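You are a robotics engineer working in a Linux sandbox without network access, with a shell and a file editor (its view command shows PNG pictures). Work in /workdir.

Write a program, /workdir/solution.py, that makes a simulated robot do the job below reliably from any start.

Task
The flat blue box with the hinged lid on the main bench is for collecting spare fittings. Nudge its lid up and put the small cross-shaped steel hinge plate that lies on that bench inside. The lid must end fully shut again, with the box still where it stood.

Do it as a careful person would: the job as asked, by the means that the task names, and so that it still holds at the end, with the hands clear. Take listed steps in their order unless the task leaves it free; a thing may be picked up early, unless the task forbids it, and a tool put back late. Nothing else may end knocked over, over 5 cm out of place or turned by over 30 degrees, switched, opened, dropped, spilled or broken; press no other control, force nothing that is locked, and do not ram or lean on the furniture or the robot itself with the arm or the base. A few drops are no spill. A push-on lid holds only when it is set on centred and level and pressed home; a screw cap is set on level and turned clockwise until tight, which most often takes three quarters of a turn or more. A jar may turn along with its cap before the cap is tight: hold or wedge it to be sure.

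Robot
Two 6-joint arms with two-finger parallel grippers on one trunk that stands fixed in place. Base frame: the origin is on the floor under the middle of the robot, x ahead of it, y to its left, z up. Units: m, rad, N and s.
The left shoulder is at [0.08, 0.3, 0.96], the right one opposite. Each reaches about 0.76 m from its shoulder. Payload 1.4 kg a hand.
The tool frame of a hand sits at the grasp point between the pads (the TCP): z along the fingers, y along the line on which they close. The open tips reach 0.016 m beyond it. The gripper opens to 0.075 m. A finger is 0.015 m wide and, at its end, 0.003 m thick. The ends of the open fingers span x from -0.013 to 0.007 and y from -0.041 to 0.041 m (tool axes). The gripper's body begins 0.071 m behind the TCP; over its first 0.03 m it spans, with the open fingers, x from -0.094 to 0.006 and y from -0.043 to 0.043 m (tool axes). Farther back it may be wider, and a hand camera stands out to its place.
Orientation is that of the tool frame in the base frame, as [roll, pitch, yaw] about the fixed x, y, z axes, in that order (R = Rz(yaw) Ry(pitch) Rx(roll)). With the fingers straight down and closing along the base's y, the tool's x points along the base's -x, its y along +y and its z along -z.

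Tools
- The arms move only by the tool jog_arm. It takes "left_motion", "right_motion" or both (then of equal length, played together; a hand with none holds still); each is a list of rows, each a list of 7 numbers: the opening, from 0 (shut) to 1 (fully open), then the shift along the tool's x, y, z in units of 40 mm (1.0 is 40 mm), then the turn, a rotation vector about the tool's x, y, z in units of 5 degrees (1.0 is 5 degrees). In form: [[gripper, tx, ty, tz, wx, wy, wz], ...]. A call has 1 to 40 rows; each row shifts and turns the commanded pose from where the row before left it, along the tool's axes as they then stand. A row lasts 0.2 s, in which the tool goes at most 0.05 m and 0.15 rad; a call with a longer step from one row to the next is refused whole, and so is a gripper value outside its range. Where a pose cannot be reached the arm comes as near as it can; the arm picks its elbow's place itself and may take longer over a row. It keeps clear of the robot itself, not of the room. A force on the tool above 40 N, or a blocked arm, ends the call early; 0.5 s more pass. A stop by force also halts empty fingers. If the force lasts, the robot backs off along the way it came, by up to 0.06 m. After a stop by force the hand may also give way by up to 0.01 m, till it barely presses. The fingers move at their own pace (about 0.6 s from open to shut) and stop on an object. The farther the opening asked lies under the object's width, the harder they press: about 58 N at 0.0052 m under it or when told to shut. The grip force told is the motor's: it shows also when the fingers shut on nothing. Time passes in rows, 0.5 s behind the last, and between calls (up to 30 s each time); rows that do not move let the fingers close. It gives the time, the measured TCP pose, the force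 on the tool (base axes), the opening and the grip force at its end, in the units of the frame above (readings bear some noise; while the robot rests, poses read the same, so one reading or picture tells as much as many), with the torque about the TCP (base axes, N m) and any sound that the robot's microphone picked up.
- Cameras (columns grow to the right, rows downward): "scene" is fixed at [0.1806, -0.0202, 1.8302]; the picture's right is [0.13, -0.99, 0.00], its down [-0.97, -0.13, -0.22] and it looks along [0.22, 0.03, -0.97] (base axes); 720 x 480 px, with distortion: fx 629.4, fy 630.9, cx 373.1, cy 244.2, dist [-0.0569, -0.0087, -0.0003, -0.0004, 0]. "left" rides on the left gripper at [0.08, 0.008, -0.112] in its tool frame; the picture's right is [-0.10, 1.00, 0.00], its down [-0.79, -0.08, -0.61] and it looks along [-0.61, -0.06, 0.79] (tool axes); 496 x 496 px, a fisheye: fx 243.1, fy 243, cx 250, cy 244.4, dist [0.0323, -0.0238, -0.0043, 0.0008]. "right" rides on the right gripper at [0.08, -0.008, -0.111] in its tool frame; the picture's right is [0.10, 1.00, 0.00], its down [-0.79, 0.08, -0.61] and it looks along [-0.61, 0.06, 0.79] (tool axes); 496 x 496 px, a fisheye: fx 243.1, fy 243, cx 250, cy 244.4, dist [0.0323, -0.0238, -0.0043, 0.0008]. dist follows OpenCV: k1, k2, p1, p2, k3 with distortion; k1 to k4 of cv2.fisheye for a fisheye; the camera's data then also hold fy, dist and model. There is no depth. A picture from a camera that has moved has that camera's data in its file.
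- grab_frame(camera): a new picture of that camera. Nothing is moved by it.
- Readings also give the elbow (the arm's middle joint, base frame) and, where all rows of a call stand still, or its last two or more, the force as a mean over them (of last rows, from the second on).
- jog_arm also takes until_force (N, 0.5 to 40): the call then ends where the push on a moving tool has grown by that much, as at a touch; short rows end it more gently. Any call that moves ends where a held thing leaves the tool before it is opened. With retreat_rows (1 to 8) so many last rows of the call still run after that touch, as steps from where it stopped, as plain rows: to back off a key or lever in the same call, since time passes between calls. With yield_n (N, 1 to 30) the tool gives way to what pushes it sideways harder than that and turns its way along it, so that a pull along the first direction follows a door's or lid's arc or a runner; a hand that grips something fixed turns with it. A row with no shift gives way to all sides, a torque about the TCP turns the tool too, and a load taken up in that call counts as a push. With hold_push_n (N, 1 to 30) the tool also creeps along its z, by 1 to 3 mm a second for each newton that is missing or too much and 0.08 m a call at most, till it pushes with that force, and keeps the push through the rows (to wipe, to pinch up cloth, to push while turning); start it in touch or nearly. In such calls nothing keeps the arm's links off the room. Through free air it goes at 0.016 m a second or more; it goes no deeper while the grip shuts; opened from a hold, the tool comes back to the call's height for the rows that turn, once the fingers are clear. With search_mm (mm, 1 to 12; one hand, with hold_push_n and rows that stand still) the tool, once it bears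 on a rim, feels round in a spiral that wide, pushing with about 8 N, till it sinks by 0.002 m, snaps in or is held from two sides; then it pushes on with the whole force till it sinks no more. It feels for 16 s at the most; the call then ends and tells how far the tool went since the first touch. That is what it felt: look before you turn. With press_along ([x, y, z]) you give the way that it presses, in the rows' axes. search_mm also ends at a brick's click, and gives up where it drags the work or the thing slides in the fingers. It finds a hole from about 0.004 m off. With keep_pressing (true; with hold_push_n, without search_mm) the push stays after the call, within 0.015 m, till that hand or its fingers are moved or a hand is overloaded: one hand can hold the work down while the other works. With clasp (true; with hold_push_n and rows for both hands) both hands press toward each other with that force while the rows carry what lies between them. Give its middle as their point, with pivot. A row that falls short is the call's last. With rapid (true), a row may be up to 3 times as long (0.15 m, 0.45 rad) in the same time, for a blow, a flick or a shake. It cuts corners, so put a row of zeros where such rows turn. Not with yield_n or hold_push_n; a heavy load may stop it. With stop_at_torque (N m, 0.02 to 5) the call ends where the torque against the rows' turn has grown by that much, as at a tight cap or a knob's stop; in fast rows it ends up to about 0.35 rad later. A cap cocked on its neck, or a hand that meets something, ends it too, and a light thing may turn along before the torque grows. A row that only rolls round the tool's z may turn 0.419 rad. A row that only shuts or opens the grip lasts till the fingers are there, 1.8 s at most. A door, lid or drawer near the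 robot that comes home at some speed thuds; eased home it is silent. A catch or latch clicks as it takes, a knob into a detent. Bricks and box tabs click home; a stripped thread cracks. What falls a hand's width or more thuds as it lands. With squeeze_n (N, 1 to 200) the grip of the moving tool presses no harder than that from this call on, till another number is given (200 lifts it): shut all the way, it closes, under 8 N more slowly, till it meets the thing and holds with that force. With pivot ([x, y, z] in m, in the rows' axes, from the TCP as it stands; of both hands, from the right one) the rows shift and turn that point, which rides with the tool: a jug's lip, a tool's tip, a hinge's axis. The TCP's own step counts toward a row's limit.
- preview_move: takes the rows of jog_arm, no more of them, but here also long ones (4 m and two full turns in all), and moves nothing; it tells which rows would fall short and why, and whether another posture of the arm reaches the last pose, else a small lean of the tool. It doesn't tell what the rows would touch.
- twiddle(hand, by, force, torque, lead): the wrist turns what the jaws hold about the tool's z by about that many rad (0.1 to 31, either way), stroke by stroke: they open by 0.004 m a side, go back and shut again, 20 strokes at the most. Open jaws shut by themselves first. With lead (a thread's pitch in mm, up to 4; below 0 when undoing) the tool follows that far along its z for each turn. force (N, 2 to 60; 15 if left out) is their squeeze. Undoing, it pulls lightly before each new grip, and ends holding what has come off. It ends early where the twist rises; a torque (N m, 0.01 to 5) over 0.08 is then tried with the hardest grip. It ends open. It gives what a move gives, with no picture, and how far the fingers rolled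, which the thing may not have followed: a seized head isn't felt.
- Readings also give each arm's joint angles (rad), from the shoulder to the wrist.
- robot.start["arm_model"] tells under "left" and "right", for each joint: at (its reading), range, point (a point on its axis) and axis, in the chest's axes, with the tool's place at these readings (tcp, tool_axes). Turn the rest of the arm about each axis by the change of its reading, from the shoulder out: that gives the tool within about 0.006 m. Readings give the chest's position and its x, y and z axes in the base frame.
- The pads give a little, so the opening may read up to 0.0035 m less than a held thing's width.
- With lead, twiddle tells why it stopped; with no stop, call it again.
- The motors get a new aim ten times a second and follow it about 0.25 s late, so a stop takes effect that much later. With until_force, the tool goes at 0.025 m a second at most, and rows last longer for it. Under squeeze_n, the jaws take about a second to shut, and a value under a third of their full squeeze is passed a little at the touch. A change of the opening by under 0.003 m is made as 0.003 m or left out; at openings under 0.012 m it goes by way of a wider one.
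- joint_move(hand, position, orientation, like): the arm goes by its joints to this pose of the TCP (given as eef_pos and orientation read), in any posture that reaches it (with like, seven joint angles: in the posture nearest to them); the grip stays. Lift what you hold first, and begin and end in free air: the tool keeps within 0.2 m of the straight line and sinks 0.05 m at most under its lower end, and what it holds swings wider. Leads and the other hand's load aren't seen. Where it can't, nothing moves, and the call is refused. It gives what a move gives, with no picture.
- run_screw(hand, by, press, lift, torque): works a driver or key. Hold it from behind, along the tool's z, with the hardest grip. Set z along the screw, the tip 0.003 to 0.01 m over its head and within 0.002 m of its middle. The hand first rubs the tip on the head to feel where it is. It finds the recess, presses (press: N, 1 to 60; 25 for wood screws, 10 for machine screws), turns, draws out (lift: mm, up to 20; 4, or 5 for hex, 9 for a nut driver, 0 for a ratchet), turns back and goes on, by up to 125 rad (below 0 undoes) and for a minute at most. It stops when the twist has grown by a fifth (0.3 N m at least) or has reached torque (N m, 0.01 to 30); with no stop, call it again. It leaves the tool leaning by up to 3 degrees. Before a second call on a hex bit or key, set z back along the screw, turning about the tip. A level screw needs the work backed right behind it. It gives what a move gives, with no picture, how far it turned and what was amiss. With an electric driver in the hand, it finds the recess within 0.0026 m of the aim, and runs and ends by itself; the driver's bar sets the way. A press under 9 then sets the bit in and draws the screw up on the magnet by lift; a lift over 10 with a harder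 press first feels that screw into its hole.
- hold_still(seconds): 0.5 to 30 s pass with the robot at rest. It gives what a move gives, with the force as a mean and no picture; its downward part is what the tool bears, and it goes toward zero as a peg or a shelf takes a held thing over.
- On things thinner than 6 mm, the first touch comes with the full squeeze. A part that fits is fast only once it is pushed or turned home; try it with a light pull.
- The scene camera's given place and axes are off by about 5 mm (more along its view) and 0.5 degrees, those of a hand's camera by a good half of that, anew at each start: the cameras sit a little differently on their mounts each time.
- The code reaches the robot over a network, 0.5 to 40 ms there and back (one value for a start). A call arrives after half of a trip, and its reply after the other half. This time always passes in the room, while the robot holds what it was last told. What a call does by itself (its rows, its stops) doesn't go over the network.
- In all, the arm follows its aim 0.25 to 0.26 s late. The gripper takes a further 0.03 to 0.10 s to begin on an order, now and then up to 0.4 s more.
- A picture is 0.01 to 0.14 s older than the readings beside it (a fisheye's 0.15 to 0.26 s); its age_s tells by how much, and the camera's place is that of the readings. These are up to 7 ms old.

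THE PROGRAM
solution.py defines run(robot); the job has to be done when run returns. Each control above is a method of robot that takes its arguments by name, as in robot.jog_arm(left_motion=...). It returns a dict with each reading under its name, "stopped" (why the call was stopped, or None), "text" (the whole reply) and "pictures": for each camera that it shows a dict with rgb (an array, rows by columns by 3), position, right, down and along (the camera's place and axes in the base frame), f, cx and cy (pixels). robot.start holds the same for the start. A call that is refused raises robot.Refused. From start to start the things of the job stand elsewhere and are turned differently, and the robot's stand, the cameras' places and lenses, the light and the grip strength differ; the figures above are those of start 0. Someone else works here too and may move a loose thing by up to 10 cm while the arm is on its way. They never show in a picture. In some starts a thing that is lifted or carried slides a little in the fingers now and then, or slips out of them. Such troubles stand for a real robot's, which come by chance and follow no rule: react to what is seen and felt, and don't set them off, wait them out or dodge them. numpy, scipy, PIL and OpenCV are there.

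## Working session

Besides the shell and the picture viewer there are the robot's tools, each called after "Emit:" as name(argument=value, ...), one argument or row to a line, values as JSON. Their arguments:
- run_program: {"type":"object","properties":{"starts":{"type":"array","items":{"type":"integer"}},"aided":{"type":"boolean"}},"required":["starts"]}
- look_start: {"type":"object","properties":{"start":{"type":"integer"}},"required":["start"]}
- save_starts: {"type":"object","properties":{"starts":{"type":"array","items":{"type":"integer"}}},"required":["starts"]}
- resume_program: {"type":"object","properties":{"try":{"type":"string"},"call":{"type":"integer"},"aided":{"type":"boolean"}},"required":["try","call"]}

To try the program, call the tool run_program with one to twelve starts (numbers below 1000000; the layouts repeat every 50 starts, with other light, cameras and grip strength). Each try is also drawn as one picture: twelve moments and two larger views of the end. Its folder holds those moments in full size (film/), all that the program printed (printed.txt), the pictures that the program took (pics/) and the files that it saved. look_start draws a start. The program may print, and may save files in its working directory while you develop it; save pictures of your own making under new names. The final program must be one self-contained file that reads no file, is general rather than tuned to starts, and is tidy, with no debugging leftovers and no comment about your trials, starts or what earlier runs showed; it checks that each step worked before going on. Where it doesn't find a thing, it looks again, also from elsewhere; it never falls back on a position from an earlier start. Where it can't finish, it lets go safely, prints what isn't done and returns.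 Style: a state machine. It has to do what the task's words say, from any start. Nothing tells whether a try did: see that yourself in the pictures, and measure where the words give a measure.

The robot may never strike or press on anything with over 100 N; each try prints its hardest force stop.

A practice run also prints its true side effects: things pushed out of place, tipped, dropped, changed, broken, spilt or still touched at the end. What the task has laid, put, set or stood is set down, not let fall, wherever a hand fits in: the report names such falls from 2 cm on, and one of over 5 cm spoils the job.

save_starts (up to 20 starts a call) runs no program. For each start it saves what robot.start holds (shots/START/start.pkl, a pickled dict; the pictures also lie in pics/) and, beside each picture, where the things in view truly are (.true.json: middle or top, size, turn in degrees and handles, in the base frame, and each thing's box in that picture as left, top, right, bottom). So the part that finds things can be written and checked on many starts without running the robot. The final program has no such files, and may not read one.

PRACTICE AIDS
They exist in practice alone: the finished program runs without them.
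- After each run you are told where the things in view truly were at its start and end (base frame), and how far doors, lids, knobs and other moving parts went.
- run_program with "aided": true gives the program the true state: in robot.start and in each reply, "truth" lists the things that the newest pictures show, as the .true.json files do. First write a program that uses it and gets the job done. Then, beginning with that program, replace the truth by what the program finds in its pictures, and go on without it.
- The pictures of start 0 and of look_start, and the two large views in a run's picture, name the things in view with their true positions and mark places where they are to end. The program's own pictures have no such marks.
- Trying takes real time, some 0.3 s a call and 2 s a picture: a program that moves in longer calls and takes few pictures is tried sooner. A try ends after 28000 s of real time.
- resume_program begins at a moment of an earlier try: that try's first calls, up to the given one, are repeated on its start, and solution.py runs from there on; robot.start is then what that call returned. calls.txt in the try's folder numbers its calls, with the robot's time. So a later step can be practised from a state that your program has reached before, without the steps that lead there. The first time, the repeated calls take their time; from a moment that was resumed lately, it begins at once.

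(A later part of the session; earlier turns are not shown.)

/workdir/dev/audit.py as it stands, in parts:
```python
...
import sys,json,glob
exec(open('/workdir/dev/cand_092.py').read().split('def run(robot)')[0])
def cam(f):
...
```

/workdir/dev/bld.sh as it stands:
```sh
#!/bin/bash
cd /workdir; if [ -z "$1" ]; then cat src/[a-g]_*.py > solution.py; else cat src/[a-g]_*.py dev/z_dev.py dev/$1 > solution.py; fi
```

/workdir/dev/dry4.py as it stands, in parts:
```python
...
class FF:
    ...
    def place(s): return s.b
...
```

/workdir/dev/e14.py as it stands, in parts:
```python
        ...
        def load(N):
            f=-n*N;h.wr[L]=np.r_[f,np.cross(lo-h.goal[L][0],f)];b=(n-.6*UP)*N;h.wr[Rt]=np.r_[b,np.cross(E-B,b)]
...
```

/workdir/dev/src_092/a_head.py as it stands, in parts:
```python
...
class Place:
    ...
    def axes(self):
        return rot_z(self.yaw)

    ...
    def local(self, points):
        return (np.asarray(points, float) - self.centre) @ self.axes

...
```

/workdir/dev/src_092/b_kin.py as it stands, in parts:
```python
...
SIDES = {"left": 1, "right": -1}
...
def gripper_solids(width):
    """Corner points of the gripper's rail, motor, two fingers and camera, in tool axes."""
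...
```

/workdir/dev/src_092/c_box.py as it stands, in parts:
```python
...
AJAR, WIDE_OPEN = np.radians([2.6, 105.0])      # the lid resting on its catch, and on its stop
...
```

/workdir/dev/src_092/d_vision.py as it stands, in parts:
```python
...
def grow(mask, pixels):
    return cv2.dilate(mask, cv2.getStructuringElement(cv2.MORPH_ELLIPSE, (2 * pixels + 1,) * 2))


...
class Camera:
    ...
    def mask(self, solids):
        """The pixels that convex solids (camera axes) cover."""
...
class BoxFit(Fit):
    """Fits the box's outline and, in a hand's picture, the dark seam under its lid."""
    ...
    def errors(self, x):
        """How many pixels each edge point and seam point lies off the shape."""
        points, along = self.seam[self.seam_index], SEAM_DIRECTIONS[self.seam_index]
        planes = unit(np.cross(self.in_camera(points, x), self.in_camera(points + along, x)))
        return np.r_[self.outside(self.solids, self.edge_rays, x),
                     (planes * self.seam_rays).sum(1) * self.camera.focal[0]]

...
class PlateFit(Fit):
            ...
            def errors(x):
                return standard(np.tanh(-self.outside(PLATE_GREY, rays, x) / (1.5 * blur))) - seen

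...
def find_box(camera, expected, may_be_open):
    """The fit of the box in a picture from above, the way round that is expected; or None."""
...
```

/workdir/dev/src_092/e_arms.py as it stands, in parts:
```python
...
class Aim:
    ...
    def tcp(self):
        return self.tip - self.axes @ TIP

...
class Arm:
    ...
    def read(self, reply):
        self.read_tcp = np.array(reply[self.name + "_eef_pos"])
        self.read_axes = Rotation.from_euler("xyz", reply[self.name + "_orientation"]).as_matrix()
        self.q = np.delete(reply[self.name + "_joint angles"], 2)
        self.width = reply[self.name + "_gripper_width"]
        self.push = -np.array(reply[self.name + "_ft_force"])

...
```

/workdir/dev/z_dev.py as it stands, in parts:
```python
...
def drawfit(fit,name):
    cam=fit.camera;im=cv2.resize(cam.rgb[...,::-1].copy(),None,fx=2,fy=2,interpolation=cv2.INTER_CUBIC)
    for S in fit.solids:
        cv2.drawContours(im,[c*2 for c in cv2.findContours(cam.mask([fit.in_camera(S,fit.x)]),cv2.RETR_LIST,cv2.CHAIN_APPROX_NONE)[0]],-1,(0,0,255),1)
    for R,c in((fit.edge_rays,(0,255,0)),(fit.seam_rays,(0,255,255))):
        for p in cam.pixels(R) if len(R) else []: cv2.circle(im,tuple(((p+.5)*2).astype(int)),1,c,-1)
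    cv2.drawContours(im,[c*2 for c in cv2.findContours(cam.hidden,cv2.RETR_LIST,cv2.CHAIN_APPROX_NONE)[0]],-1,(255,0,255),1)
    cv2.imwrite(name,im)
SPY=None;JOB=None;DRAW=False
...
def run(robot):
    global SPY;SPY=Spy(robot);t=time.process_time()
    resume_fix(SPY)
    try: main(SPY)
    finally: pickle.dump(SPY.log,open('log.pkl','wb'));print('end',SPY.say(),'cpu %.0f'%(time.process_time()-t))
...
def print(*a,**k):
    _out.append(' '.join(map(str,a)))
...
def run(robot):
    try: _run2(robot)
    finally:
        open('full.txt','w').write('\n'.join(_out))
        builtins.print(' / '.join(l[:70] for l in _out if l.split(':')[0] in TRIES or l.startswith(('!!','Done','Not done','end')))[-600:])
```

View /tmp/ver.png

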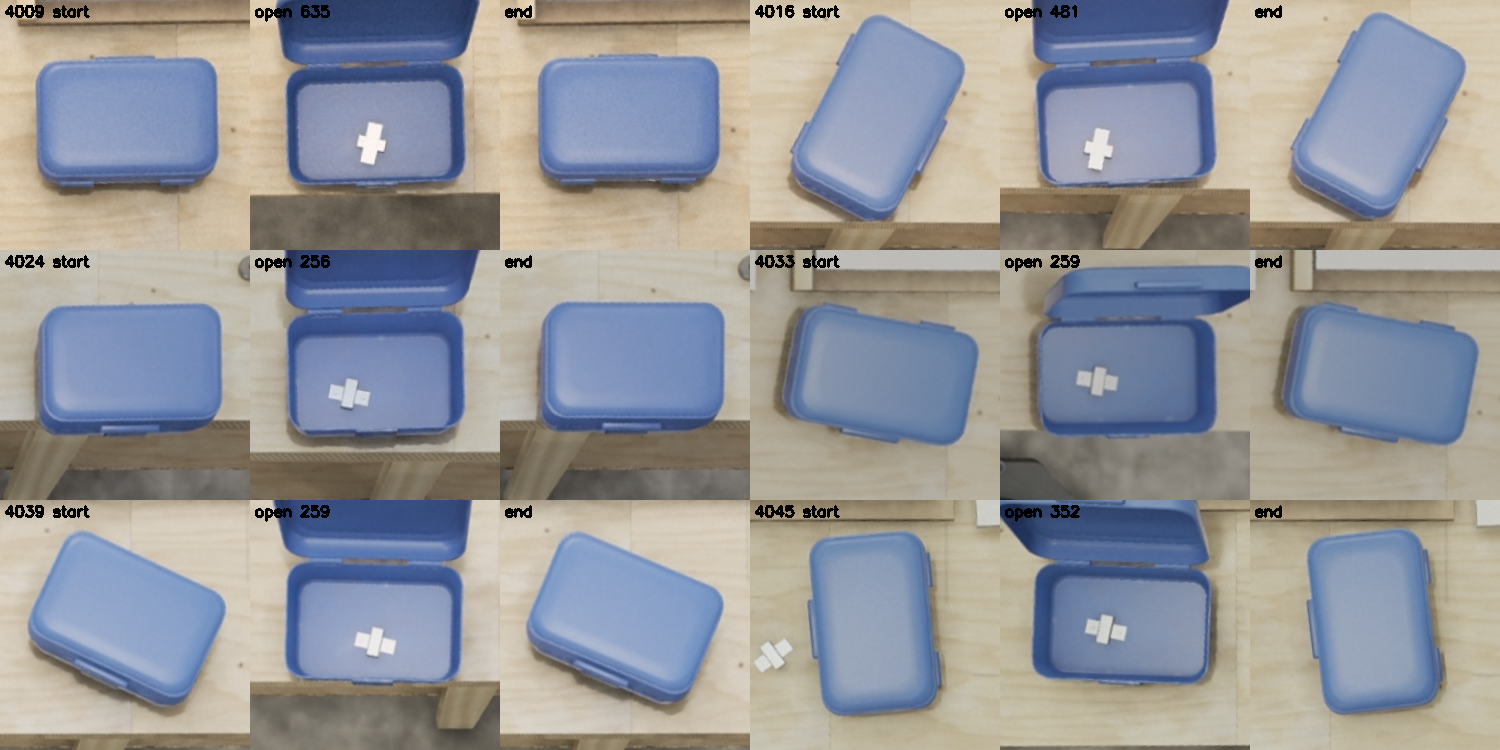

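```bash
cd /workdir; dev/bld.sh; md5sum solution.py; cp solution.py dev/cand_098.py; rm -rf dev/src_098; cp -r src dev/src_098; python -m pyflakes solution.py 2>&1 | head -5; grep -c "SPY\|truth" solution.py
```

```text
59931192b5ace7035edb34b0efeda91b  solution.py
python3.13: No module named pyflakes
0
```

Emit:
run_program(
  starts=[5002,5015,5017,5022,5026,5030,5031,5034,5038,5041,5047,5049],
)

```text
start 5002: the program ran to its end; ended at 553 s after 431 calls; force stops 0; side effects: none; picture: runs/098_start5002/film.png
truly, at the start (base frame, m): hinge plate middle [0.631, 0.097, 0.884], turned 79.0 degrees; round knob middle [0.585, -0.3, 0.892], turned 90.0 degrees; freshly glued block middle [0.46, 0.59, 0.905], turned -88.0 degrees; freshly glued block middle [0.52, 0.59, 0.905], turned -90.0 degrees; lunch box middle [0.583, -0.06, 0.901], turned 100.0 degrees; lunch box lid middle [0.586, -0.06, 0.947], turned to -0.0 degrees (shut 0.0, open 105.0); dark pine sample middle [0.625, 0.54, 0.89], turned -87.0 degrees
truly, at the end (base frame, m): freshly glued block middle [0.46, 0.59, 0.905], turned -88.0 degrees; freshly glued block middle [0.52, 0.59, 0.905], turned -90.0 degrees; round knob middle [0.585, -0.3, 0.892], turned 90.0 degrees; dark pine sample middle [0.625, 0.54, 0.89], turned -87.0 degrees; vice handle middle [0.345, 0.8, 0.875], turned to -0.0 degrees (shut 0.0, open 1440.0); vice jaw middle [0.441, 0.8, 0.959], slid to -0.0 (shut 0.0, open 0.024); freshly filled sample board middle [0.5, -0.83, 0.889], turned -93.0 degrees; pale pine sample middle [0.7, 0.53, 0.89], turned -90.0 degrees
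truly, parts that move: lunch box lid turns from 0 (shut) to 105 (open) degrees: -0 at the start, -0 to 105 on the way, -0 at the end; vice handle turns from 0 (shut) to 1440 (open) degrees: -0 at the start, -0 to -0 on the way, -0 at the end; vice jaw slides from 0 (shut) to 24 (open) mm: -0 at the start, -0 to -0 on the way, -0 at the end; right runner screw slides from 0 (shut) to 14 (open) mm: 14 at the start, 14 to 14 on the way, 14 at the end; middle runner screw slides from 0 (shut) to 14 (open) mm: 0 at the start, 0 to 0 on the way, 0 at the end; left runner screw slides from 0 (shut) to 14 (open) mm: 0 at the start, 0 to 0 on the way, 0 at the end; cordless drill chuck turns from 0 (shut) to 360 (open) degrees: 0 at the start, 0 to 0 on the way, 0 at the end; cordless screwdriver chuck turns from 0 (shut) to 360 (open) degrees: -0 at the start, -0 to -0 on the way, -0 at the end
Done: the plate is in the box, which is shut and stands where it stood.

start 5015: the program ran to its end; ended at 468 s after 385 calls; force stops 1, the hardest at 40 N; side effects: none; picture: runs/098_start5015/film.png
truly, at the start (base frame, m): hinge plate middle [0.591, -0.007, 0.884], turned -99.0 degrees; lunch box top [0.523, -0.235, 0.884], turned -118.0 degrees; lunch box middle [0.523, -0.235, 0.901], turned -118.0 degrees; lunch box lid middle [0.521, -0.234, 0.947], turned to -0.0 degrees (shut 0.0, open 105.0); round knob middle [0.531, -0.45, 0.892], turned 90.0 degrees; freshly glued block middle [0.46, 0.59, 0.905], turned -88.0 degrees; freshly glued block middle [0.52, 0.59, 0.905], turned -90.0 degrees; dark pine sample middle [0.625, 0.54, 0.89], turned -87.0 degrees
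truly, at the end (base frame, m): freshly glued block middle [0.46, 0.59, 0.905], turned -88.0 degrees; freshly glued block middle [0.52, 0.59, 0.905], turned -90.0 degrees; round knob middle [0.531, -0.45, 0.892], turned 90.0 degrees; lunch box lid middle [0.525, -0.231, 0.947], turned to -0.0 degrees (shut 0.0, open 105.0); lunch box middle [0.527, -0.232, 0.902], turned -118.0 degrees; dark pine sample middle [0.625, 0.54, 0.89], turned -87.0 degrees; pale pine sample middle [0.7, 0.53, 0.89], turned -90.0 degrees; freshly filled sample board middle [0.5, -0.83, 0.889], turned -93.0 degrees
truly, parts that move: lunch box lid turns from 0 (shut) to 105 (open) degrees: -0 at the start, -0 to 105 on the way, -0 at the end; middle runner screw slides from 0 (shut) to 14 (open) mm: 0 at the start, 0 to 0 on the way, 0 at the end; right runner screw slides from 0 (shut) to 14 (open) mm: 14 at the start, 14 to 14 on the way, 14 at the end; left runner screw slides from 0 (shut) to 14 (open) mm: 0 at the start, 0 to 0 on the way, 0 at the end; vice jaw slides from 0 (shut) to 24 (open) mm: -0 at the start, -0 to -0 on the way, -0 at the end; vice handle turns from 0 (shut) to 1440 (open) degrees: -0 at the start, -0 to -0 on the way, -0 at the end; cordless drill chuck turns from 0 (shut) to 360 (open) degrees: 0 at the start, 0 to 0 on the way, 0 at the end; cordless screwdriver chuck turns from 0 (shut) to 360 (open) degrees: -0 at the start, -0 to -0 on the way, -0 at the end
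Done: the plate is in the box, which is shut and stands where it stood.

start 5017: the program ran to its end; ended at 382 s after 317 calls; force stops 1, the hardest at 40 N; side effects: none; picture: runs/098_start5017/film.png
truly, at the start (base frame, m): hinge plate middle [0.662, 0.085, 0.884], turned -28.0 degrees; round knob middle [0.585, -0.425, 0.892], turned 90.0 degrees; lunch box middle [0.533, -0.053, 0.901], turned -83.0 degrees; lunch box lid middle [0.53, -0.053, 0.947], turned to -0.0 degrees (shut 0.0, open 105.0); freshly glued block middle [0.46, 0.69, 0.905], turned -88.0 degrees; freshly glued block middle [0.52, 0.69, 0.905], turned -90.0 degrees; filled trim board middle [0.75, -0.35, 0.889], turned -88.0 degrees
truly, at the end (base frame, m): round knob middle [0.585, -0.425, 0.892], turned 90.0 degrees; freshly filled sample board middle [0.5, -0.73, 0.889], turned -93.0 degrees
truly, parts that move: lunch box lid turns from 0 (shut) to 105 (open) degrees: -0 at the start, -0 to 105 on the way, -0 at the end; middle runner screw slides from 0 (shut) to 14 (open) mm: 0 at the start, 0 to 0 on the way, 0 at the end; vice jaw slides from 0 (shut) to 24 (open) mm: -0 at the start, -0 to -0 on the way, -0 at the end; cordless drill chuck turns from 0 (shut) to 360 (open) degrees: 0 at the start, 0 to 0 on the way, 0 at the end; cordless screwdriver chuck turns from 0 (shut) to 360 (open) degrees: -0 at the start, -0 to -0 on the way, -0 at the end; vice handle turns from 0 (shut) to 1440 (open) degrees: -0 at the start, -0 to -0 on the way, -0 at the end; left runner screw slides from 0 (shut) to 14 (open) mm: 0 at the start, 0 to 0 on the way, 0 at the end; glue gun switch turns from -25 (shut) to 25 (open) degrees: -25 at the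 start, -25 to -25 on the way, -25 at the end
Done: the plate is in the box, which is shut and stands where it stood.

start 5022: the program ran to its end; ended at 359 s after 296 calls; force stops 0; side effects: none; picture: runs/098_start5022/film.png
truly, at the start (base frame, m): hinge plate middle [0.598, 0.165, 0.884], turned 180.0 degrees; round knob middle [0.635, -0.258, 0.892], turned 90.0 degrees; lunch box middle [0.536, -0.06, 0.901], turned -97.0 degrees; lunch box lid middle [0.533, -0.06, 0.947], turned to -0.0 degrees (shut 0.0, open 105.0); filled trim board middle [0.8, -0.35, 0.889], turned -88.0 degrees; freshly glued block middle [0.51, 0.69, 0.905], turned -88.0 degrees; freshly glued block middle [0.57, 0.69, 0.905], turned -90.0 degrees; dark pine sample middle [0.675, 0.64, 0.89], turned -87.0 degrees; right runner screw middle [0.84, 0.24, 0.896], slid to 0.014 (shut 0.0, open 0.014); mitred return piece middle [0.77, -0.55, 0.889], turned -90.0 degrees
truly, at the end (base frame, m): freshly glued block middle [0.51, 0.69, 0.905], turned -88.0 degrees; freshly glued block middle [0.57, 0.69, 0.905], turned -90.0 degrees; freshly filled sample board middle [0.55, -0.73, 0.889], turned -93.0 degrees; round knob middle [0.635, -0.258, 0.892], turned 90.0 degrees
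truly, parts that move: lunch box lid turns from 0 (shut) to 105 (open) degrees: -0 at the start, -0 to 105 on the way, -0 at the end; right runner screw slides from 0 (shut) to 14 (open) mm: 14 at the start, 14 to 14 on the way, 14 at the end; left runner screw slides from 0 (shut) to 14 (open) mm: 0 at the start, 0 to 0 on the way, 0 at the end; middle runner screw slides from 0 (shut) to 14 (open) mm: 0 at the start, 0 to 0 on the way, 0 at the end; glue gun trigger slides from 0 (shut) to 9 (open) mm: -0 at the start, -0 to -0 on the way, -0 at the end; glue gun switch turns from -25 (shut) to 25 (open) degrees: -25 at the start, -25 to -25 on the way, -25 at the end
Done: the plate is in the box, which is shut and stands where it stood.

start 5026: the program ran to its end; ended at 537 s after 420 calls; force stops 0; side effects: none; picture: runs/098_start5026/film.png
truly, at the start (base frame, m): hinge plate middle [0.504, 0.151, 0.884], turned 91.0 degrees; lunch box top [0.624, -0.073, 0.884], turned 55.0 degrees; round knob middle [0.675, -0.35, 0.892], turned 90.0 degrees; lunch box middle [0.624, -0.073, 0.901], turned 55.0 degrees; lunch box lid middle [0.626, -0.075, 0.947], turned to -0.0 degrees (shut 0.0, open 105.0); freshly glued block middle [0.51, 0.69, 0.905], turned -88.0 degrees; filled trim board middle [0.8, -0.35, 0.889], turned -88.0 degrees; freshly glued block middle [0.57, 0.69, 0.905], turned -90.0 degrees; dark pine sample middle [0.675, 0.64, 0.89], turned -87.0 degrees; mitred return piece middle [0.77, -0.55, 0.889], turned -90.0 degrees
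truly, at the end (base frame, m): hinge plate middle [0.623, -0.109, 0.888], turned -137.0 degrees; freshly glued block middle [0.57, 0.69, 0.905], turned -90.0 degrees; freshly filled sample board middle [0.55, -0.73, 0.889], turned -93.0 degrees; round knob middle [0.675, -0.35, 0.892], turned 90.0 degrees
truly, parts that move: lunch box lid turns from 0 (shut) to 105 (open) degrees: -0 at the start, -0 to 105 on the way, -0 at the end; glue gun trigger slides from 0 (shut) to 9 (open) mm: -0 at the start, -0 to -0 on the way, -0 at the end; right runner screw slides from 0 (shut) to 14 (open) mm: 14 at the start, 14 to 14 on the way, 14 at the end; middle runner screw slides from 0 (shut) to 14 (open) mm: 0 at the start, 0 to 0 on the way, 0 at the end; left runner screw slides from 0 (shut) to 14 (open) mm: 0 at the start, 0 to 0 on the way, 0 at the end; glue gun switch turns from -25 (shut) to 25 (open) degrees: -25 at the start, -25 to -25 on the way, -25 at the end; cordless drill chuck turns from 0 (shut) to 360 (open) degrees: 0 at the start, 0 to 0 on the way, 0 at the end
Done: the plate is in the box, which is shut and stands where it stood.

start 5030: the program ran to its end; ended at 596 s after 475 calls; force stops 1, the hardest at 40 N; side effects: none; picture: runs/098_start5030/film.png
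truly, at the start (base frame, m): hinge plate middle [0.637, 0.011, 0.884], turned -146.0 degrees; lunch box top [0.527, -0.262, 0.884], turned -21.0 degrees; lunch box middle [0.527, -0.262, 0.901], turned -21.0 degrees; lunch box lid middle [0.526, -0.264, 0.947], turned to -0.0 degrees (shut 0.0, open 105.0); freshly glued block middle [0.51, 0.59, 0.905], turned -88.0 degrees; freshly glued block middle [0.57, 0.59, 0.905], turned -90.0 degrees; dark pine sample middle [0.675, 0.54, 0.89], turned -87.0 degrees; round knob middle [0.635, -0.485, 0.892], turned 90.0 degrees; pale pine sample middle [0.75, 0.53, 0.89], turned -90.0 degrees
truly, at the end (base frame, m): freshly glued block middle [0.51, 0.59, 0.905], turned -88.0 degrees; lunch box lid middle [0.528, -0.265, 0.947], turned to -0.0 degrees (shut 0.0, open 105.0); freshly glued block middle [0.57, 0.59, 0.905], turned -90.0 degrees; lunch box middle [0.529, -0.262, 0.901], turned -21.0 degrees; round knob middle [0.635, -0.485, 0.892], turned 90.0 degrees; dark pine sample middle [0.675, 0.54, 0.89], turned -87.0 degrees
truly, parts that move: lunch box lid turns from 0 (shut) to 105 (open) degrees: -0 at the start, -0 to 105 on the way, -0 at the end; right runner screw slides from 0 (shut) to 14 (open) mm: 14 at the start, 14 to 14 on the way, 14 at the end; middle runner screw slides from 0 (shut) to 14 (open) mm: 0 at the start, 0 to 0 on the way, 0 at the end; vice jaw slides from 0 (shut) to 24 (open) mm: -0 at the start, -0 to -0 on the way, -0 at the end; left runner screw slides from 0 (shut) to 14 (open) mm: 0 at the start, 0 to 0 on the way, 0 at the end; vice handle turns from 0 (shut) to 1440 (open) degrees: -0 at the start, -0 to -0 on the way, -0 at the end; cordless screwdriver chuck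 turns from 0 (shut) to 360 (open) degrees: -0 at the start, -0 to -0 on the way, -0 at the end; glue gun trigger slides from 0 (shut) to 9 (open) mm: -0 at the start, -0 to -0 on the way, -0 at the end
Done: the plate is in the box, which is shut and stands where it stood.

start 5031: the program ran to its end; ended at 565 s after 436 calls; force stops 0; side effects: none; picture: runs/098_start5031/film.png
truly, at the start (base frame, m): hinge plate middle [0.447, 0.07, 0.884], turned -7.0 degrees; lunch box top [0.526, -0.083, 0.884], turned -173.0 degrees; lunch box middle [0.526, -0.083, 0.901], turned -173.0 degrees; lunch box lid middle [0.526, -0.08, 0.947], turned to -0.0 degrees (shut 0.0, open 105.0); freshly glued block middle [0.41, 0.64, 0.905], turned -88.0 degrees; freshly glued block middle [0.47, 0.64, 0.905], turned -90.0 degrees; dark pine sample middle [0.575, 0.59, 0.89], turned -87.0 degrees; filled trim board middle [0.7, -0.4, 0.889], turned -88.0 degrees; middle runner screw middle [0.74, 0.3, 0.91], slid to 0.0 (shut 0.0, open 0.014); pale pine sample middle [0.65, 0.58, 0.89], turned -90.0 degrees; right runner screw middle [0.74, 0.19, 0.896], slid to 0.014 (shut 0.0, open 0.014); left runner screw middle [0.74, 0.41, 0.91], slid to 0.0 (shut 0.0, open 0.014)
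truly, at the end (base frame, m): round knob middle [0.432, -0.4, 0.892], turned 90.0 degrees; dark pine sample middle [0.575, 0.59, 0.89], turned -87.0 degrees; freshly filled sample board middle [0.45, -0.78, 0.889], turned -93.0 degrees; pale pine sample middle [0.65, 0.58, 0.89], turned -90.0 degrees; mitred return piece middle [0.67, -0.6, 0.889], turned -90.0 degrees; filled trim board middle [0.7, -0.4, 0.889], turned -88.0 degrees; lunch box lid middle [0.529, -0.081, 0.947], turned to -0.0 degrees (shut 0.0, open 105.0)
truly, parts that move: lunch box lid turns from 0 (shut) to 105 (open) degrees: -0 at the start, -0 to 105 on the way, -0 at the end; middle runner screw slides from 0 (shut) to 14 (open) mm: 0 at the start, 0 to 0 on the way, 0 at the end; right runner screw slides from 0 (shut) to 14 (open) mm: 14 at the start, 14 to 14 on the way, 14 at the end; left runner screw slides from 0 (shut) to 14 (open) mm: 0 at the start, 0 to 0 on the way, 0 at the end; glue gun switch turns from -25 (shut) to 25 (open) degrees: -25 at the start, -25 to -25 on the way, -25 at the end; cordless drill chuck turns from 0 (shut) to 360 (open) degrees: 0 at the start, 0 to 0 on the way, 0 at the end; glue gun trigger slides from 0 (shut) to 9 (open) mm: -0 at the start, -0 to -0 on the way, -0 at the end; sander paddle switch slides from 0 (shut) to 5 (open) mm: -0 at the start, -0 to -0 on the way, -0 at the end
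pick_plate: a hand was stopped (stopped in row 1 (left hand): the held thing left the tool; the commanded pose is now the measured one)
pick_plate: the plate is no longer where it was
Done: the plate is in the box, which is shut and stands where it stood.

start 5034: the program ran to its end; ended at 393 s after 317 calls; force stops 0; side effects: none; picture: runs/098_start5034/film.png
truly, at the start (base frame, m): hinge plate middle [0.512, 0.073, 0.884], turned 42.0 degrees; round knob middle [0.635, -0.42, 0.892], turned 90.0 degrees; lunch box middle [0.649, 0.06, 0.901], turned -85.0 degrees; lunch box lid middle [0.646, 0.06, 0.947], turned to -0.0 degrees (shut 0.0, open 105.0); freshly glued block middle [0.51, 0.69, 0.905], turned -88.0 degrees; filled trim board middle [0.8, -0.35, 0.889], turned -88.0 degrees; freshly glued block middle [0.57, 0.69, 0.905], turned -90.0 degrees; dark pine sample middle [0.675, 0.64, 0.89], turned -87.0 degrees; mitred return piece middle [0.77, -0.55, 0.889], turned -90.0 degrees; middle runner screw middle [0.84, 0.35, 0.91], slid to 0.0 (shut 0.0, open 0.014); right runner screw middle [0.84, 0.24, 0.896], slid to 0.014 (shut 0.0, open 0.014)
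truly, at the end (base frame, m): freshly glued block middle [0.51, 0.69, 0.905], turned -88.0 degrees; freshly glued block middle [0.57, 0.69, 0.905], turned -90.0 degrees; round knob middle [0.635, -0.42, 0.892], turned 90.0 degrees; freshly filled sample board middle [0.55, -0.73, 0.889], turned -93.0 degrees; dark pine sample middle [0.675, 0.64, 0.89], turned -87.0 degrees
truly, parts that move: lunch box lid turns from 0 (shut) to 105 (open) degrees: -0 at the start, -0 to 105 on the way, -0 at the end; middle runner screw slides from 0 (shut) to 14 (open) mm: 0 at the start, 0 to 0 on the way, 0 at the end; right runner screw slides from 0 (shut) to 14 (open) mm: 14 at the start, 14 to 14 on the way, 14 at the end; cordless drill chuck turns from 0 (shut) to 360 (open) degrees: 0 at the start, 0 to 0 on the way, 0 at the end; left runner screw slides from 0 (shut) to 14 (open) mm: 0 at the start, 0 to 0 on the way, 0 at the end; vice handle turns from 0 (shut) to 1440 (open) degrees: -0 at the start, -0 to -0 on the way, -0 at the end; glue gun switch turns from -25 (shut) to 25 (open) degrees: -25 at the start, -25 to -25 on the way, -25 at the end; glue gun trigger slides from 0 (shut) to 9 (open) mm: -0 at the start, -0 to -0 on the way, -0 at the end
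lower_lid: the left hand's camera doesn't find the box where it was
Done: the plate is in the box, which is shut and stands where it stood.

start 5038: the program ran to its end; ended at 419 s after 339 calls; force stops 0; side effects: none; picture: runs/098_start5038/film.png
truly, at the start (base frame, m): hinge plate middle [0.505, 0.274, 0.884], turned -70.0 degrees; lunch box top [0.479, 0.034, 0.884], turned 161.0 degrees; round knob middle [0.535, -0.238, 0.892], turned 90.0 degrees; lunch box middle [0.479, 0.034, 0.901], turned 161.0 degrees; lunch box lid middle [0.48, 0.037, 0.947], turned to -0.0 degrees (shut 0.0, open 105.0); filled trim board middle [0.7, -0.35, 0.889], turned -88.0 degrees; freshly glued block middle [0.41, 0.69, 0.905], turned -88.0 degrees; freshly glued block middle [0.47, 0.69, 0.905], turned -90.0 degrees; dark pine sample middle [0.575, 0.64, 0.89], turned -87.0 degrees; middle runner screw middle [0.74, 0.35, 0.91], slid to 0.0 (shut 0.0, open 0.014); right runner screw middle [0.74, 0.24, 0.896], slid to 0.014 (shut 0.0, open 0.014); mitred return piece middle [0.67, -0.55, 0.889], turned -90.0 degrees
truly, at the end (base frame, m): freshly glued block middle [0.41, 0.69, 0.905], turned -88.0 degrees; freshly glued block middle [0.47, 0.69, 0.905], turned -90.0 degrees; freshly filled sample board middle [0.45, -0.73, 0.889], turned -93.0 degrees; dark pine sample middle [0.575, 0.64, 0.89], turned -87.0 degrees; round knob middle [0.535, -0.238, 0.892], turned 90.0 degrees; mitred return piece middle [0.67, -0.55, 0.889], turned -90.0 degrees; pale pine sample middle [0.65, 0.63, 0.89], turned -90.0 degrees; mitred return piece middle [0.67, -0.625, 0.889], turned -85.0 degrees; filled trim board middle [0.7, -0.35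, 0.889], turned -88.0 degrees
truly, parts that move: lunch box lid turns from 0 (shut) to 105 (open) degrees: -0 at the start, -0 to 105 on the way, -0 at the end; middle runner screw slides from 0 (shut) to 14 (open) mm: 0 at the start, 0 to 0 on the way, 0 at the end; right runner screw slides from 0 (shut) to 14 (open) mm: 14 at the start, 14 to 14 on the way, 14 at the end; cordless drill chuck turns from 0 (shut) to 360 (open) degrees: 0 at the start, 0 to 0 on the way, 0 at the end; left runner screw slides from 0 (shut) to 14 (open) mm: 0 at the start, 0 to 0 on the way, 0 at the end; glue gun switch turns from -25 (shut) to 25 (open) degrees: -25 at the start, -25 to -25 on the way, -25 at the end; glue gun trigger slides from 0 (shut) to 9 (open) mm: -0 at the start, -0 to -0 on the way, -0 at the end; cordless screwdriver chuck turns from 0 (shut) to 360 (open) degrees: -0 at the start, -0 to -0 on the way, -0 at the end
pick_plate: the plate is no longer where it was
Done: the plate is in the box, which is shut and stands where it stood.

start 5041: the program ran to its end; ended at 393 s after 321 calls; force stops 0; side effects: none; picture: runs/098_start5041/film.png
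truly, at the start (base frame, m): hinge plate middle [0.52, 0.132, 0.884], turned 34.0 degrees; lunch box top [0.515, -0.1, 0.884], turned -132.0 degrees; round knob middle [0.486, -0.4, 0.892], turned 90.0 degrees; lunch box middle [0.515, -0.1, 0.901], turned -132.0 degrees; lunch box lid middle [0.513, -0.098, 0.947], turned to -0.0 degrees (shut 0.0, open 105.0); freshly glued block middle [0.46, 0.64, 0.905], turned -88.0 degrees; freshly glued block middle [0.52, 0.64, 0.905], turned -90.0 degrees; dark pine sample middle [0.625, 0.59, 0.89], turned -87.0 degrees
truly, at the end (base frame, m): round knob middle [0.486, -0.4, 0.892], turned 90.0 degrees; freshly glued block middle [0.46, 0.64, 0.905], turned -88.0 degrees; freshly glued block middle [0.52, 0.64, 0.905], turned -90.0 degrees; freshly filled sample board middle [0.5, -0.78, 0.889], turned -93.0 degrees; dark pine sample middle [0.625, 0.59, 0.89], turned -87.0 degrees; vice handle middle [0.345, 0.85, 0.875], turned to -0.0 degrees (shut 0.0, open 1440.0); vice jaw middle [0.441, 0.85, 0.959], slid to -0.0 (shut 0.0, open 0.024)
truly, parts that move: lunch box lid turns from 0 (shut) to 105 (open) degrees: -0 at the start, -0 to 105 on the way, -0 at the end; right runner screw slides from 0 (shut) to 14 (open) mm: 14 at the start, 14 to 14 on the way, 14 at the end; middle runner screw slides from 0 (shut) to 14 (open) mm: 0 at the start, 0 to 0 on the way, 0 at the end; left runner screw slides from 0 (shut) to 14 (open) mm: 0 at the start, 0 to 0 on the way, 0 at the end; vice handle turns from 0 (shut) to 1440 (open) degrees: -0 at the start, -0 to -0 on the way, -0 at the end; vice jaw slides from 0 (shut) to 24 (open) mm: -0 at the start, -0 to -0 on the way, -0 at the end; cordless drill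 chuck turns from 0 (shut) to 360 (open) degrees: 0 at the start, 0 to 0 on the way, 0 at the end; cordless screwdriver chuck turns from 0 (shut) to 360 (open) degrees: -0 at the start, -0 to -0 on the way, -0 at the end
Done: the plate is in the box, which is shut and stands where it stood.

start 5047: the program ran to its end; ended at 361 s after 299 calls; force stops 0; side effects: none; picture: runs/098_start5047/film.png
truly, at the start (base frame, m): hinge plate middle [0.537, 0.166, 0.884], turned 155.0 degrees; lunch box top [0.525, -0.006, 0.884], turned -54.0 degrees; round knob middle [0.535, -0.396, 0.892], turned 90.0 degrees; freshly glued block middle [0.41, 0.59, 0.905], turned -88.0 degrees; freshly glued block middle [0.47, 0.59, 0.905], turned -90.0 degrees; dark pine sample middle [0.575, 0.54, 0.89], turned -87.0 degrees; lunch box middle [0.525, -0.006, 0.901], turned -54.0 degrees; lunch box lid middle [0.523, -0.008, 0.947], turned to -0.0 degrees (shut 0.0, open 105.0); pale pine sample middle [0.65, 0.53, 0.89], turned -90.0 degrees; filled trim board middle [0.7, -0.45, 0.889], turned -88.0 degrees; middle runner screw middle [0.74, 0.25, 0.91], slid to 0.0 (shut 0.0, open 0.014); left runner screw middle [0.74, 0.36, 0.91], slid to 0.0 (shut 0.0, open 0.014)
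truly, at the end (base frame, m): freshly glued block middle [0.41, 0.59, 0.905], turned -88.0 degrees; freshly glued block middle [0.47, 0.59, 0.905], turned -90.0 degrees; round knob middle [0.535, -0.396, 0.892], turned 90.0 degrees; dark pine sample middle [0.575, 0.54, 0.89], turned -87.0 degrees; pale pine sample middle [0.65, 0.53, 0.89], turned -90.0 degrees; freshly filled sample board middle [0.45, -0.83, 0.889], turned -93.0 degrees; filled trim board middle [0.7, -0.45, 0.889], turned -88.0 degrees; mitred return piece middle [0.67, -0.65, 0.889], turned -90.0 degrees
truly, parts that move: lunch box lid turns from 0 (shut) to 105 (open) degrees: -0 at the start, -0 to 105 on the way, -0 at the end; middle runner screw slides from 0 (shut) to 14 (open) mm: 0 at the start, 0 to 0 on the way, 0 at the end; left runner screw slides from 0 (shut) to 14 (open) mm: 0 at the start, 0 to 0 on the way, 0 at the end; right runner screw slides from 0 (shut) to 14 (open) mm: 14 at the start, 14 to 14 on the way, 14 at the end; cordless drill chuck turns from 0 (shut) to 360 (open) degrees: 0 at the start, 0 to 0 on the way, 0 at the end; vice jaw slides from 0 (shut) to 24 (open) mm: -0 at the start, -0 to -0 on the way, -0 at the end; vice handle turns from 0 (shut) to 1440 (open) degrees: -0 at the start, -0 to -0 on the way, -0 at the end; cordless screwdriver chuck turns from 0 (shut) to 360 (open) degrees: -0 at the start, -0 to -0 on the way, -0 at the end
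Done: the plate is in the box, which is shut and stands where it stood.

start 5049: the program ran to its end; ended at 571 s after 444 calls; force stops 0; side effects: none; picture: runs/098_start5049/film.png
truly, at the start (base frame, m): hinge plate middle [0.481, 0.031, 0.884], turned -177.0 degrees; lunch box top [0.58, -0.149, 0.884], turned -161.0 degrees; round knob middle [0.493, -0.45, 0.892], turned 90.0 degrees; lunch box middle [0.58, -0.149, 0.901], turned -161.0 degrees; lunch box lid middle [0.579, -0.146, 0.947], turned to -0.0 degrees (shut 0.0, open 105.0); freshly glued block middle [0.46, 0.59, 0.905], turned -88.0 degrees; freshly glued block middle [0.52, 0.59, 0.905], turned -90.0 degrees; dark pine sample middle [0.625, 0.54, 0.89], turned -87.0 degrees
truly, at the end (base frame, m): round knob middle [0.493, -0.45, 0.892], turned 90.0 degrees; freshly filled sample board middle [0.5, -0.83, 0.889], turned -93.0 degrees; lunch box lid middle [0.58, -0.146, 0.947], turned to -0.0 degrees (shut 0.0, open 105.0)
truly, parts that move: lunch box lid turns from 0 (shut) to 105 (open) degrees: -0 at the start, -0 to 105 on the way, -0 at the end; left runner screw slides from 0 (shut) to 14 (open) mm: 0 at the start, 0 to 0 on the way, 0 at the end; cordless drill chuck turns from 0 (shut) to 360 (open) degrees: 0 at the start, 0 to 0 on the way, 0 at the end; glue gun switch turns from -25 (shut) to 25 (open) degrees: -25 at the start, -25 to -25 on the way, -25 at the end; glue gun trigger slides from 0 (shut) to 9 (open) mm: -0 at the start, -0 to -0 on the way, -0 at the end; right runner screw slides from 0 (shut) to 14 (open) mm: 14 at the start, 14 to 14 on the way, 14 at the end; sander paddle switch slides from 0 (shut) to 5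 (open) mm: -0 at the start, -0 to -0 on the way, -0 at the end; middle runner screw slides from 0 (shut) to 14 (open) mm: 0 at the start, 0 to 0 on the way, 0 at the end
Done: the plate is in the box, which is shut and stands where it stood.
```

```bash
cd /workdir; sed -i 's/cand_092/cand_098/' dev/audit.py; python dev/ver.py 098 & python dev/audit.py 098 > /tmp/audit.txt; wait; cat /tmp/audit.txt
```

```text
5002 shift 2.1 mm, turn 1.4 deg open view 302
5015 shift 4.9 mm, turn 0.1 deg open view 283
5017 shift 3.4 mm, turn -1.8 deg open view 249
5022 shift 5.1 mm, turn 2.6 deg open view 233
5026 shift 2.1 mm, turn -0.9 deg open view 291
5030 shift 1.8 mm, turn -0.1 deg open view 349
5031 shift 3.7 mm, turn 0.4 deg open view 345
5034 shift 1.8 mm, turn -1.8 deg open view 251
5038 shift 4.5 mm, turn -0.1 deg open view 231
5041 shift 3.6 mm, turn -0.0 deg open view 241
5047 shift 4.6 mm, turn 0.1 deg open view 215
5049 shift 0.5 mm, turn 2.5 deg open view 335
5002 124/0 0/0 117/2 4/57 8/54 10/57 2/0 O13/2 O0/0 L2/1 0/0 10/58 4/59 1/55 126/0 7/2 | plate (636 106) (526 236) | JM 0
5015 0/0 240/2 13/30 1/1 O7/1 O0/0 L2/1 2/0 20/33 168/0 51/3 19/0 | plate (600 -16) (524 238) | JM 4
5017 85/0 0/0 119/7 3/1 O2/0 O0/0 L0/0 1/0 79/7 6/2 | plate (665 84) (530 240) | JM 2
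5022 0/0 67/9 5/0 O3/0 O0/0 L2/1 0/0 78/8 5/3 | plate (592 167) (560 236) | JM 0
5026 0/0 131/0 7/49 4/46 4/52 1/0 O13/1 O0/0 L1/1 1/0 20/52 5/50 1/44 137/0 8/0 | plate (494 158) (489 311) | JM 0
5030 0/0 0/0 0/0 283/3 0/0 0/0 14/35 0/0 0/0 3/37 0/0 0/0 0/2 0/0 0/0 O14/1 O0/0 O0/0 O0/0 L0/0 1/0 28/36 7/33 204/0 60/1 18/1 | plate (641 -3) | JM 2
5031 0/0 0/0 84/3 0/0 170/1 2/38 2/44 9/0 O5/0 O0/0 L1/1 0/0 12/44 1/44 115/6 5/2 | plate (454 56) (464 -7) (534 240) | JM 2
5034 0/0 144/6 4/0 O10/1 O0/0 O0/0 L1/0 0/0 140/8 7/3 | plate (513 59) (562 232) | JM 0
5038 30/49 10/58 2/1 O8/1 O0/0 O0/0 L2/1 0/0 7/54 2/54 34/3 7/2 | plate (498 267) (429 205) | JM 0
5041 0/0 98/1 6/41 7/2 O3/0 O0/0 L2/1 0/0 17/42 95/2 4/2 | plate (525 140) (531 243) | JM 0
5047 46/0 7/37 2/0 O7/0 O0/0 L2/1 0/0 23/38 50/3 5/3 | plate (538 167) | JM 0
5049 0/0 0/0 0/0 189/2 0/0 0/0 8/34 0/0 0/0 5/35 0/0 0/0 10/0 0/0 0/0 O1/0 O0/0 O0/0 O0/0 L1/0 1/0 13/36 5/37 186/6 1/2 | plate (489 24) | JM 0
```

View /tmp/ver.png

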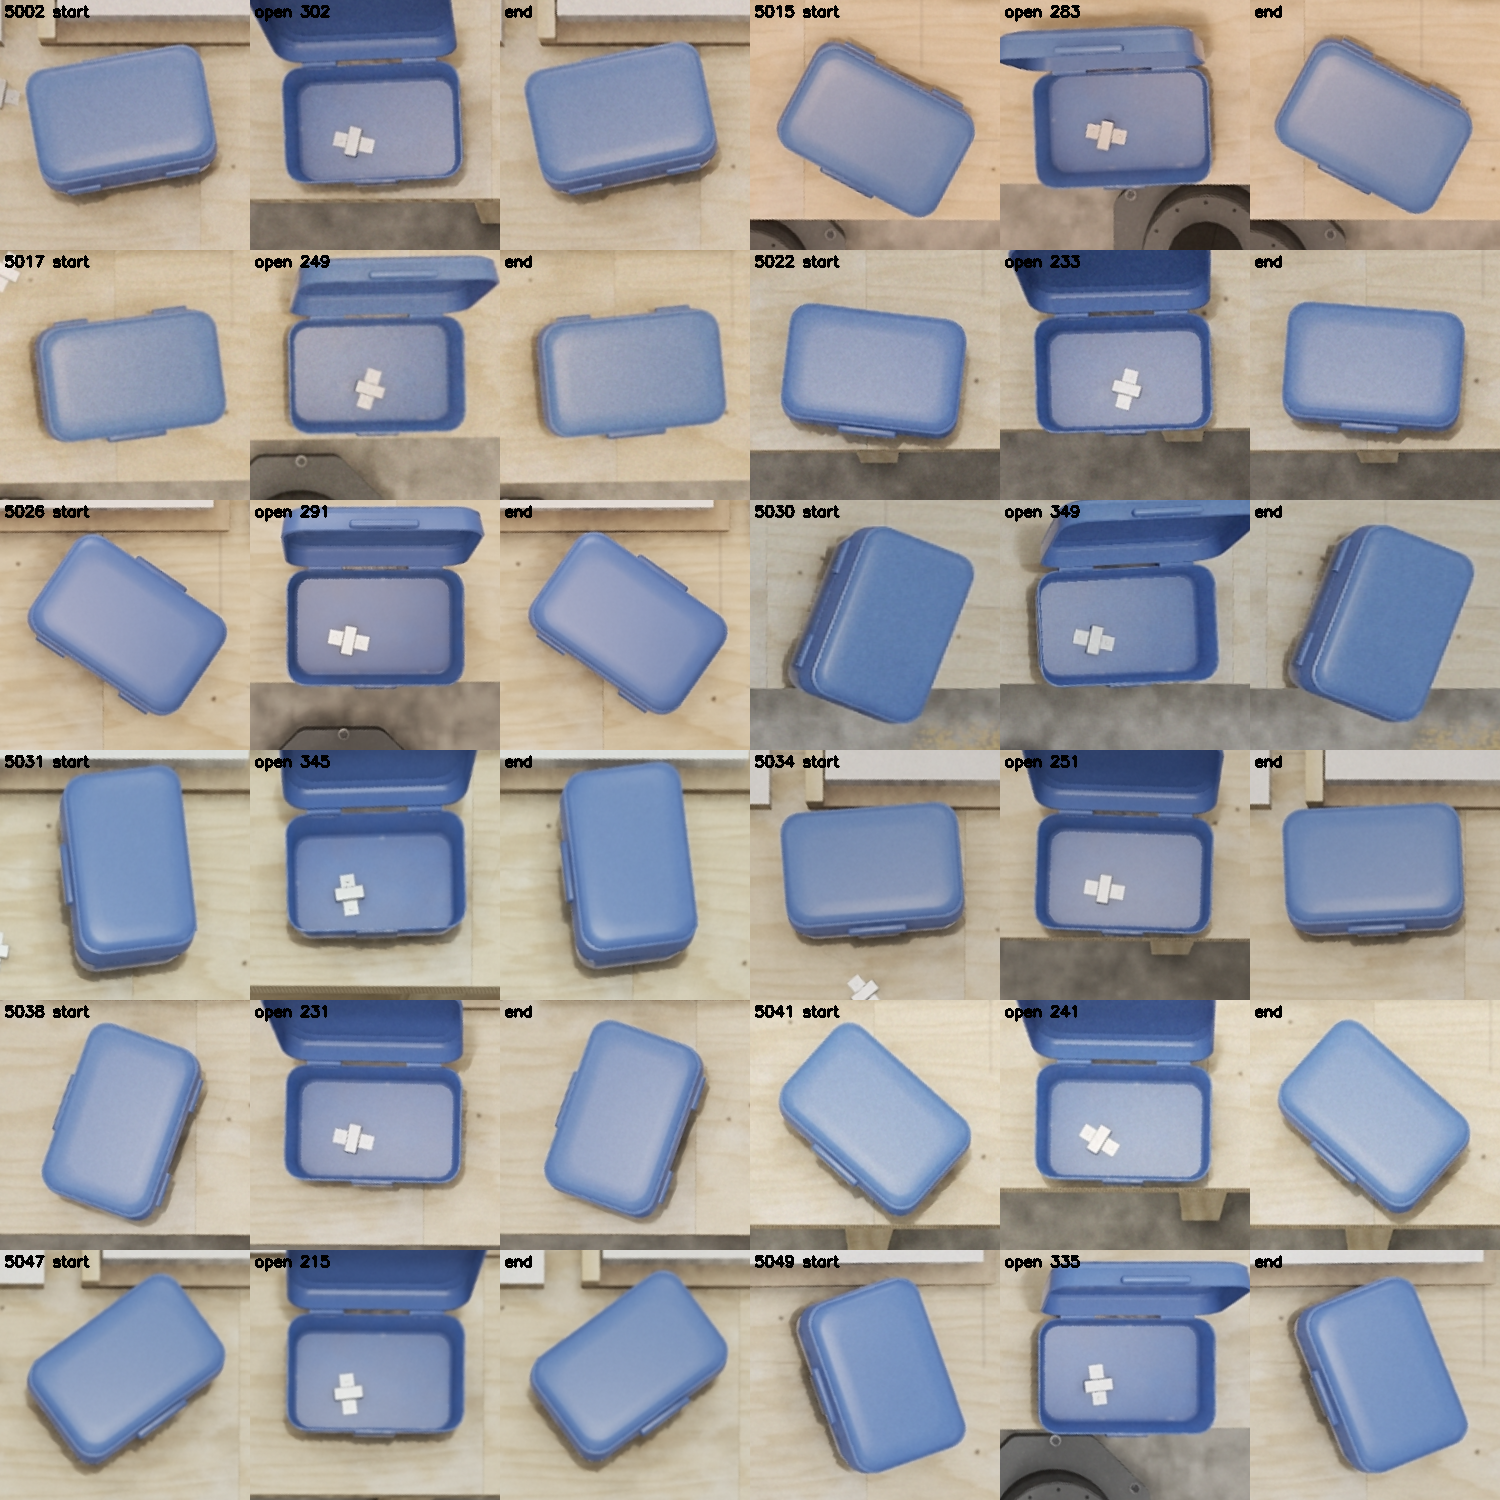

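```bash
cd /workdir; for s in 5015 5017 5030 5031; do echo "== $s: joint_move at $(grep joint_move runs/098_start$s/calls.txt | cut -d' ' -f1 | tr '\n' ' ')"; ls runs/098_start$s/pics | grep png | sed 's/.png//;s/_scene/S/;s/_left/l/;s/_right/r/' | tr '\n' ' '; echo; done; cat dev/seq.py
```

```text
== 5015: joint_move at 299 300 368 369 
000l 000r 000S 003S 007l 010l 019l 063S 067r 089S 093l 094r 113S 117l 118r 122l 123r 155S 158r 162l 163r 168l 169r 211S 214l 219l 233l 255l 259l 264l 267l 283S 286l 287r 291l 292r 319S 322l 323r 339r 341S 344l 345r 362S 365l 366r 386S 389l 390r 409S 412r 424S 
== 5017: joint_move at 267 268 
000l 000r 000S 003S 007l 008r 028S 032l 036l 079S 083l 084r 102S 106l 107r 111l 112r 139S 143r 146l 147r 153l 154r 195S 198l 201l 223l 226l 232l 236l 249S 252l 253r 258l 259r 286S 289l 290r 305r 307S 310l 311r 329S 332l 333r 353S 
== 5030: joint_move at 363 364 
000l 000r 000S 003S 007l 010l 016l 060S 061S 063S 067l 068l 074r 096S 097S 099S 103l 104l 109l 110r 128S 129S 131S 134l 135l 140l 141r 164S 165S 167S 170l 171l 176l 177r 182l 183r 214S 215S 217S 220l 221l 226r 229l 230r 234l 235r 275S 276S 278S 281l 282l 287l 290l 303l 324l 329l 334l 337l 349S 352l 353r 357l 358r 384S 387l 388r 405r 407S 410l 411r 431S 434l 435r 453S 456l 457r 479S 482l 483r 500S 503r 517S 
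== 5031: joint_move at 32 75 
000l 000r 000S 003S 007l 010l 015l 039S 043l 047l 056l 061S 065l 066r 091S 095l 099l 137S 141l 142r 161S 164l 165r 182S 185l 186r 204S 207l 208r 213l 214r 239S 242r 246l 247r 252l 253r 294S 297l 301l 321l 325l 328l 331l 345S 348l 349r 354l 355r 378S 381l 382r 392r 395S 398l 399r 416S 419l 420r 438S 441l 442r 456S 459l 460r 477S 
"""python dev/seq.py RUN FROM TO: durations of calls"""
import sys,glob
L=[l.split() for l in open(glob.glob('/workdir/runs/%s*/calls.txt'%sys.argv[1])[0])];t=0;out=[]
for l in L:
    if int(sys.argv[2])<=int(l[0])<=int(sys.argv[3]): out.append(l[0]+':'+('%.1f'%(float(l[1])-t) if l[3]=='jog_arm' else l[3][0].upper()))
    t=float(l[1])
print(' '.join(out))
```

```bash
cd /workdir; ls runs/098_start5034/pics | grep png | sed 's/.png//;s/_scene/S/;s/_left/l/;s/_right/r/' | tr '\n' ' '; echo; cat > dev/lf.py <<'E'
"""python dev/lf.py RUNPREFIX: margins of the hand-camera box fits at the first look of lower_lid"""
import sys,json,glob
exec(open('/workdir/dev/cand_098.py').read().split('def run(robot)')[0])
exec('def drawfit'+open('/workdir/dev/z_dev.py').read().split('def drawfit')[1].split('SPY=None')[0])
def cam(f):
    d=json.load(open(f[:-3]+'json'));d['rgb']=cv2.imread(f)[...,::-1].copy();return Camera(d)
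P0={h:json.load(open('/workdir/start0/pics/000_%s.json'%h)) for h in SIDES}
def tool(c,h):
    s=SIDES[h];A=np.array([[-.1*s,1,0],[-.79,-.08*s,-.61],[-.61,-.06*s,.79]]).T;u,_,v=np.linalg.svd(A);R=c.axes@(u@v).T
    return c.position-R@[.08,.008*s,-.112],R
for d in sorted(glob.glob('/workdir/runs/%s*'%sys.argv[1])):
    F=sorted(glob.glob(d+'/pics/*.png'))[3:];b=None;up=False;out=[]
    for k,f in enumerate(F):
        c=cam(f)
        if 'scene' in f:
            fit=find_box(c,b,b is not None)
            if fit: b,up=fit.place(),fit.lid_angle>1
            continue
        h=f.split('_')[-1][:-4];tcp,R=tool(c,h)
        if up and abs(R[1,2])>.55 and tcp[2]<1.06 and abs(b.local(tcp)[1])<.08 and R[2,2]>-.5:
            c.hidden=grow(c.mask([c.local(s@R.T+tcp) for s in gripper_solids(.075)[:-1]]),6)|(c.rgb.max(2)<8)
            fit=BoxFit(c,tcp,b,WIDE_OPEN,np.zeros(6),[.012]*3+[.07]*3);n=len(fit.errors(fit.x));out.append('%s%s %d/%d %.0f%s'%(f.split('/')[-1][:3],h[0],fit.matches,n,np.linalg.norm(fit.x[:3])*1e3,'' if fit.sound else '!'))
            if len(sys.argv)>2: drawfit(fit,'/tmp/lf_%s.png'%f.split('/')[-1][:3])
    print(d[-4:],' | '.join(out),flush=True)
E
rm -f /tmp/lf_*; python dev/lf.py 098_start5034 draw; ls /tmp/lf_*; python dev/lf.py 098_start50[0-2] & python dev/lf.py 098_start504; wait
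```

```text
000l 000r 000S 003S 007l 010l 015l 055S 059l 060r 078S 082l 083r 089l 090r 123S 127r 130l 131r 136l 137r 180S 184l 190l 201l 220l 224l 229l 232l 246S 249l 251S 254l 255r 259l 260r 290S 294l 295r 308r 310S 313l 314r 331S 334l 335r 353S 
5034 
5041 
5002 
5047 
5015 
5017 
5049 
5022 
5026 ls: cannot access '/tmp/lf_*': No such file or directory
```

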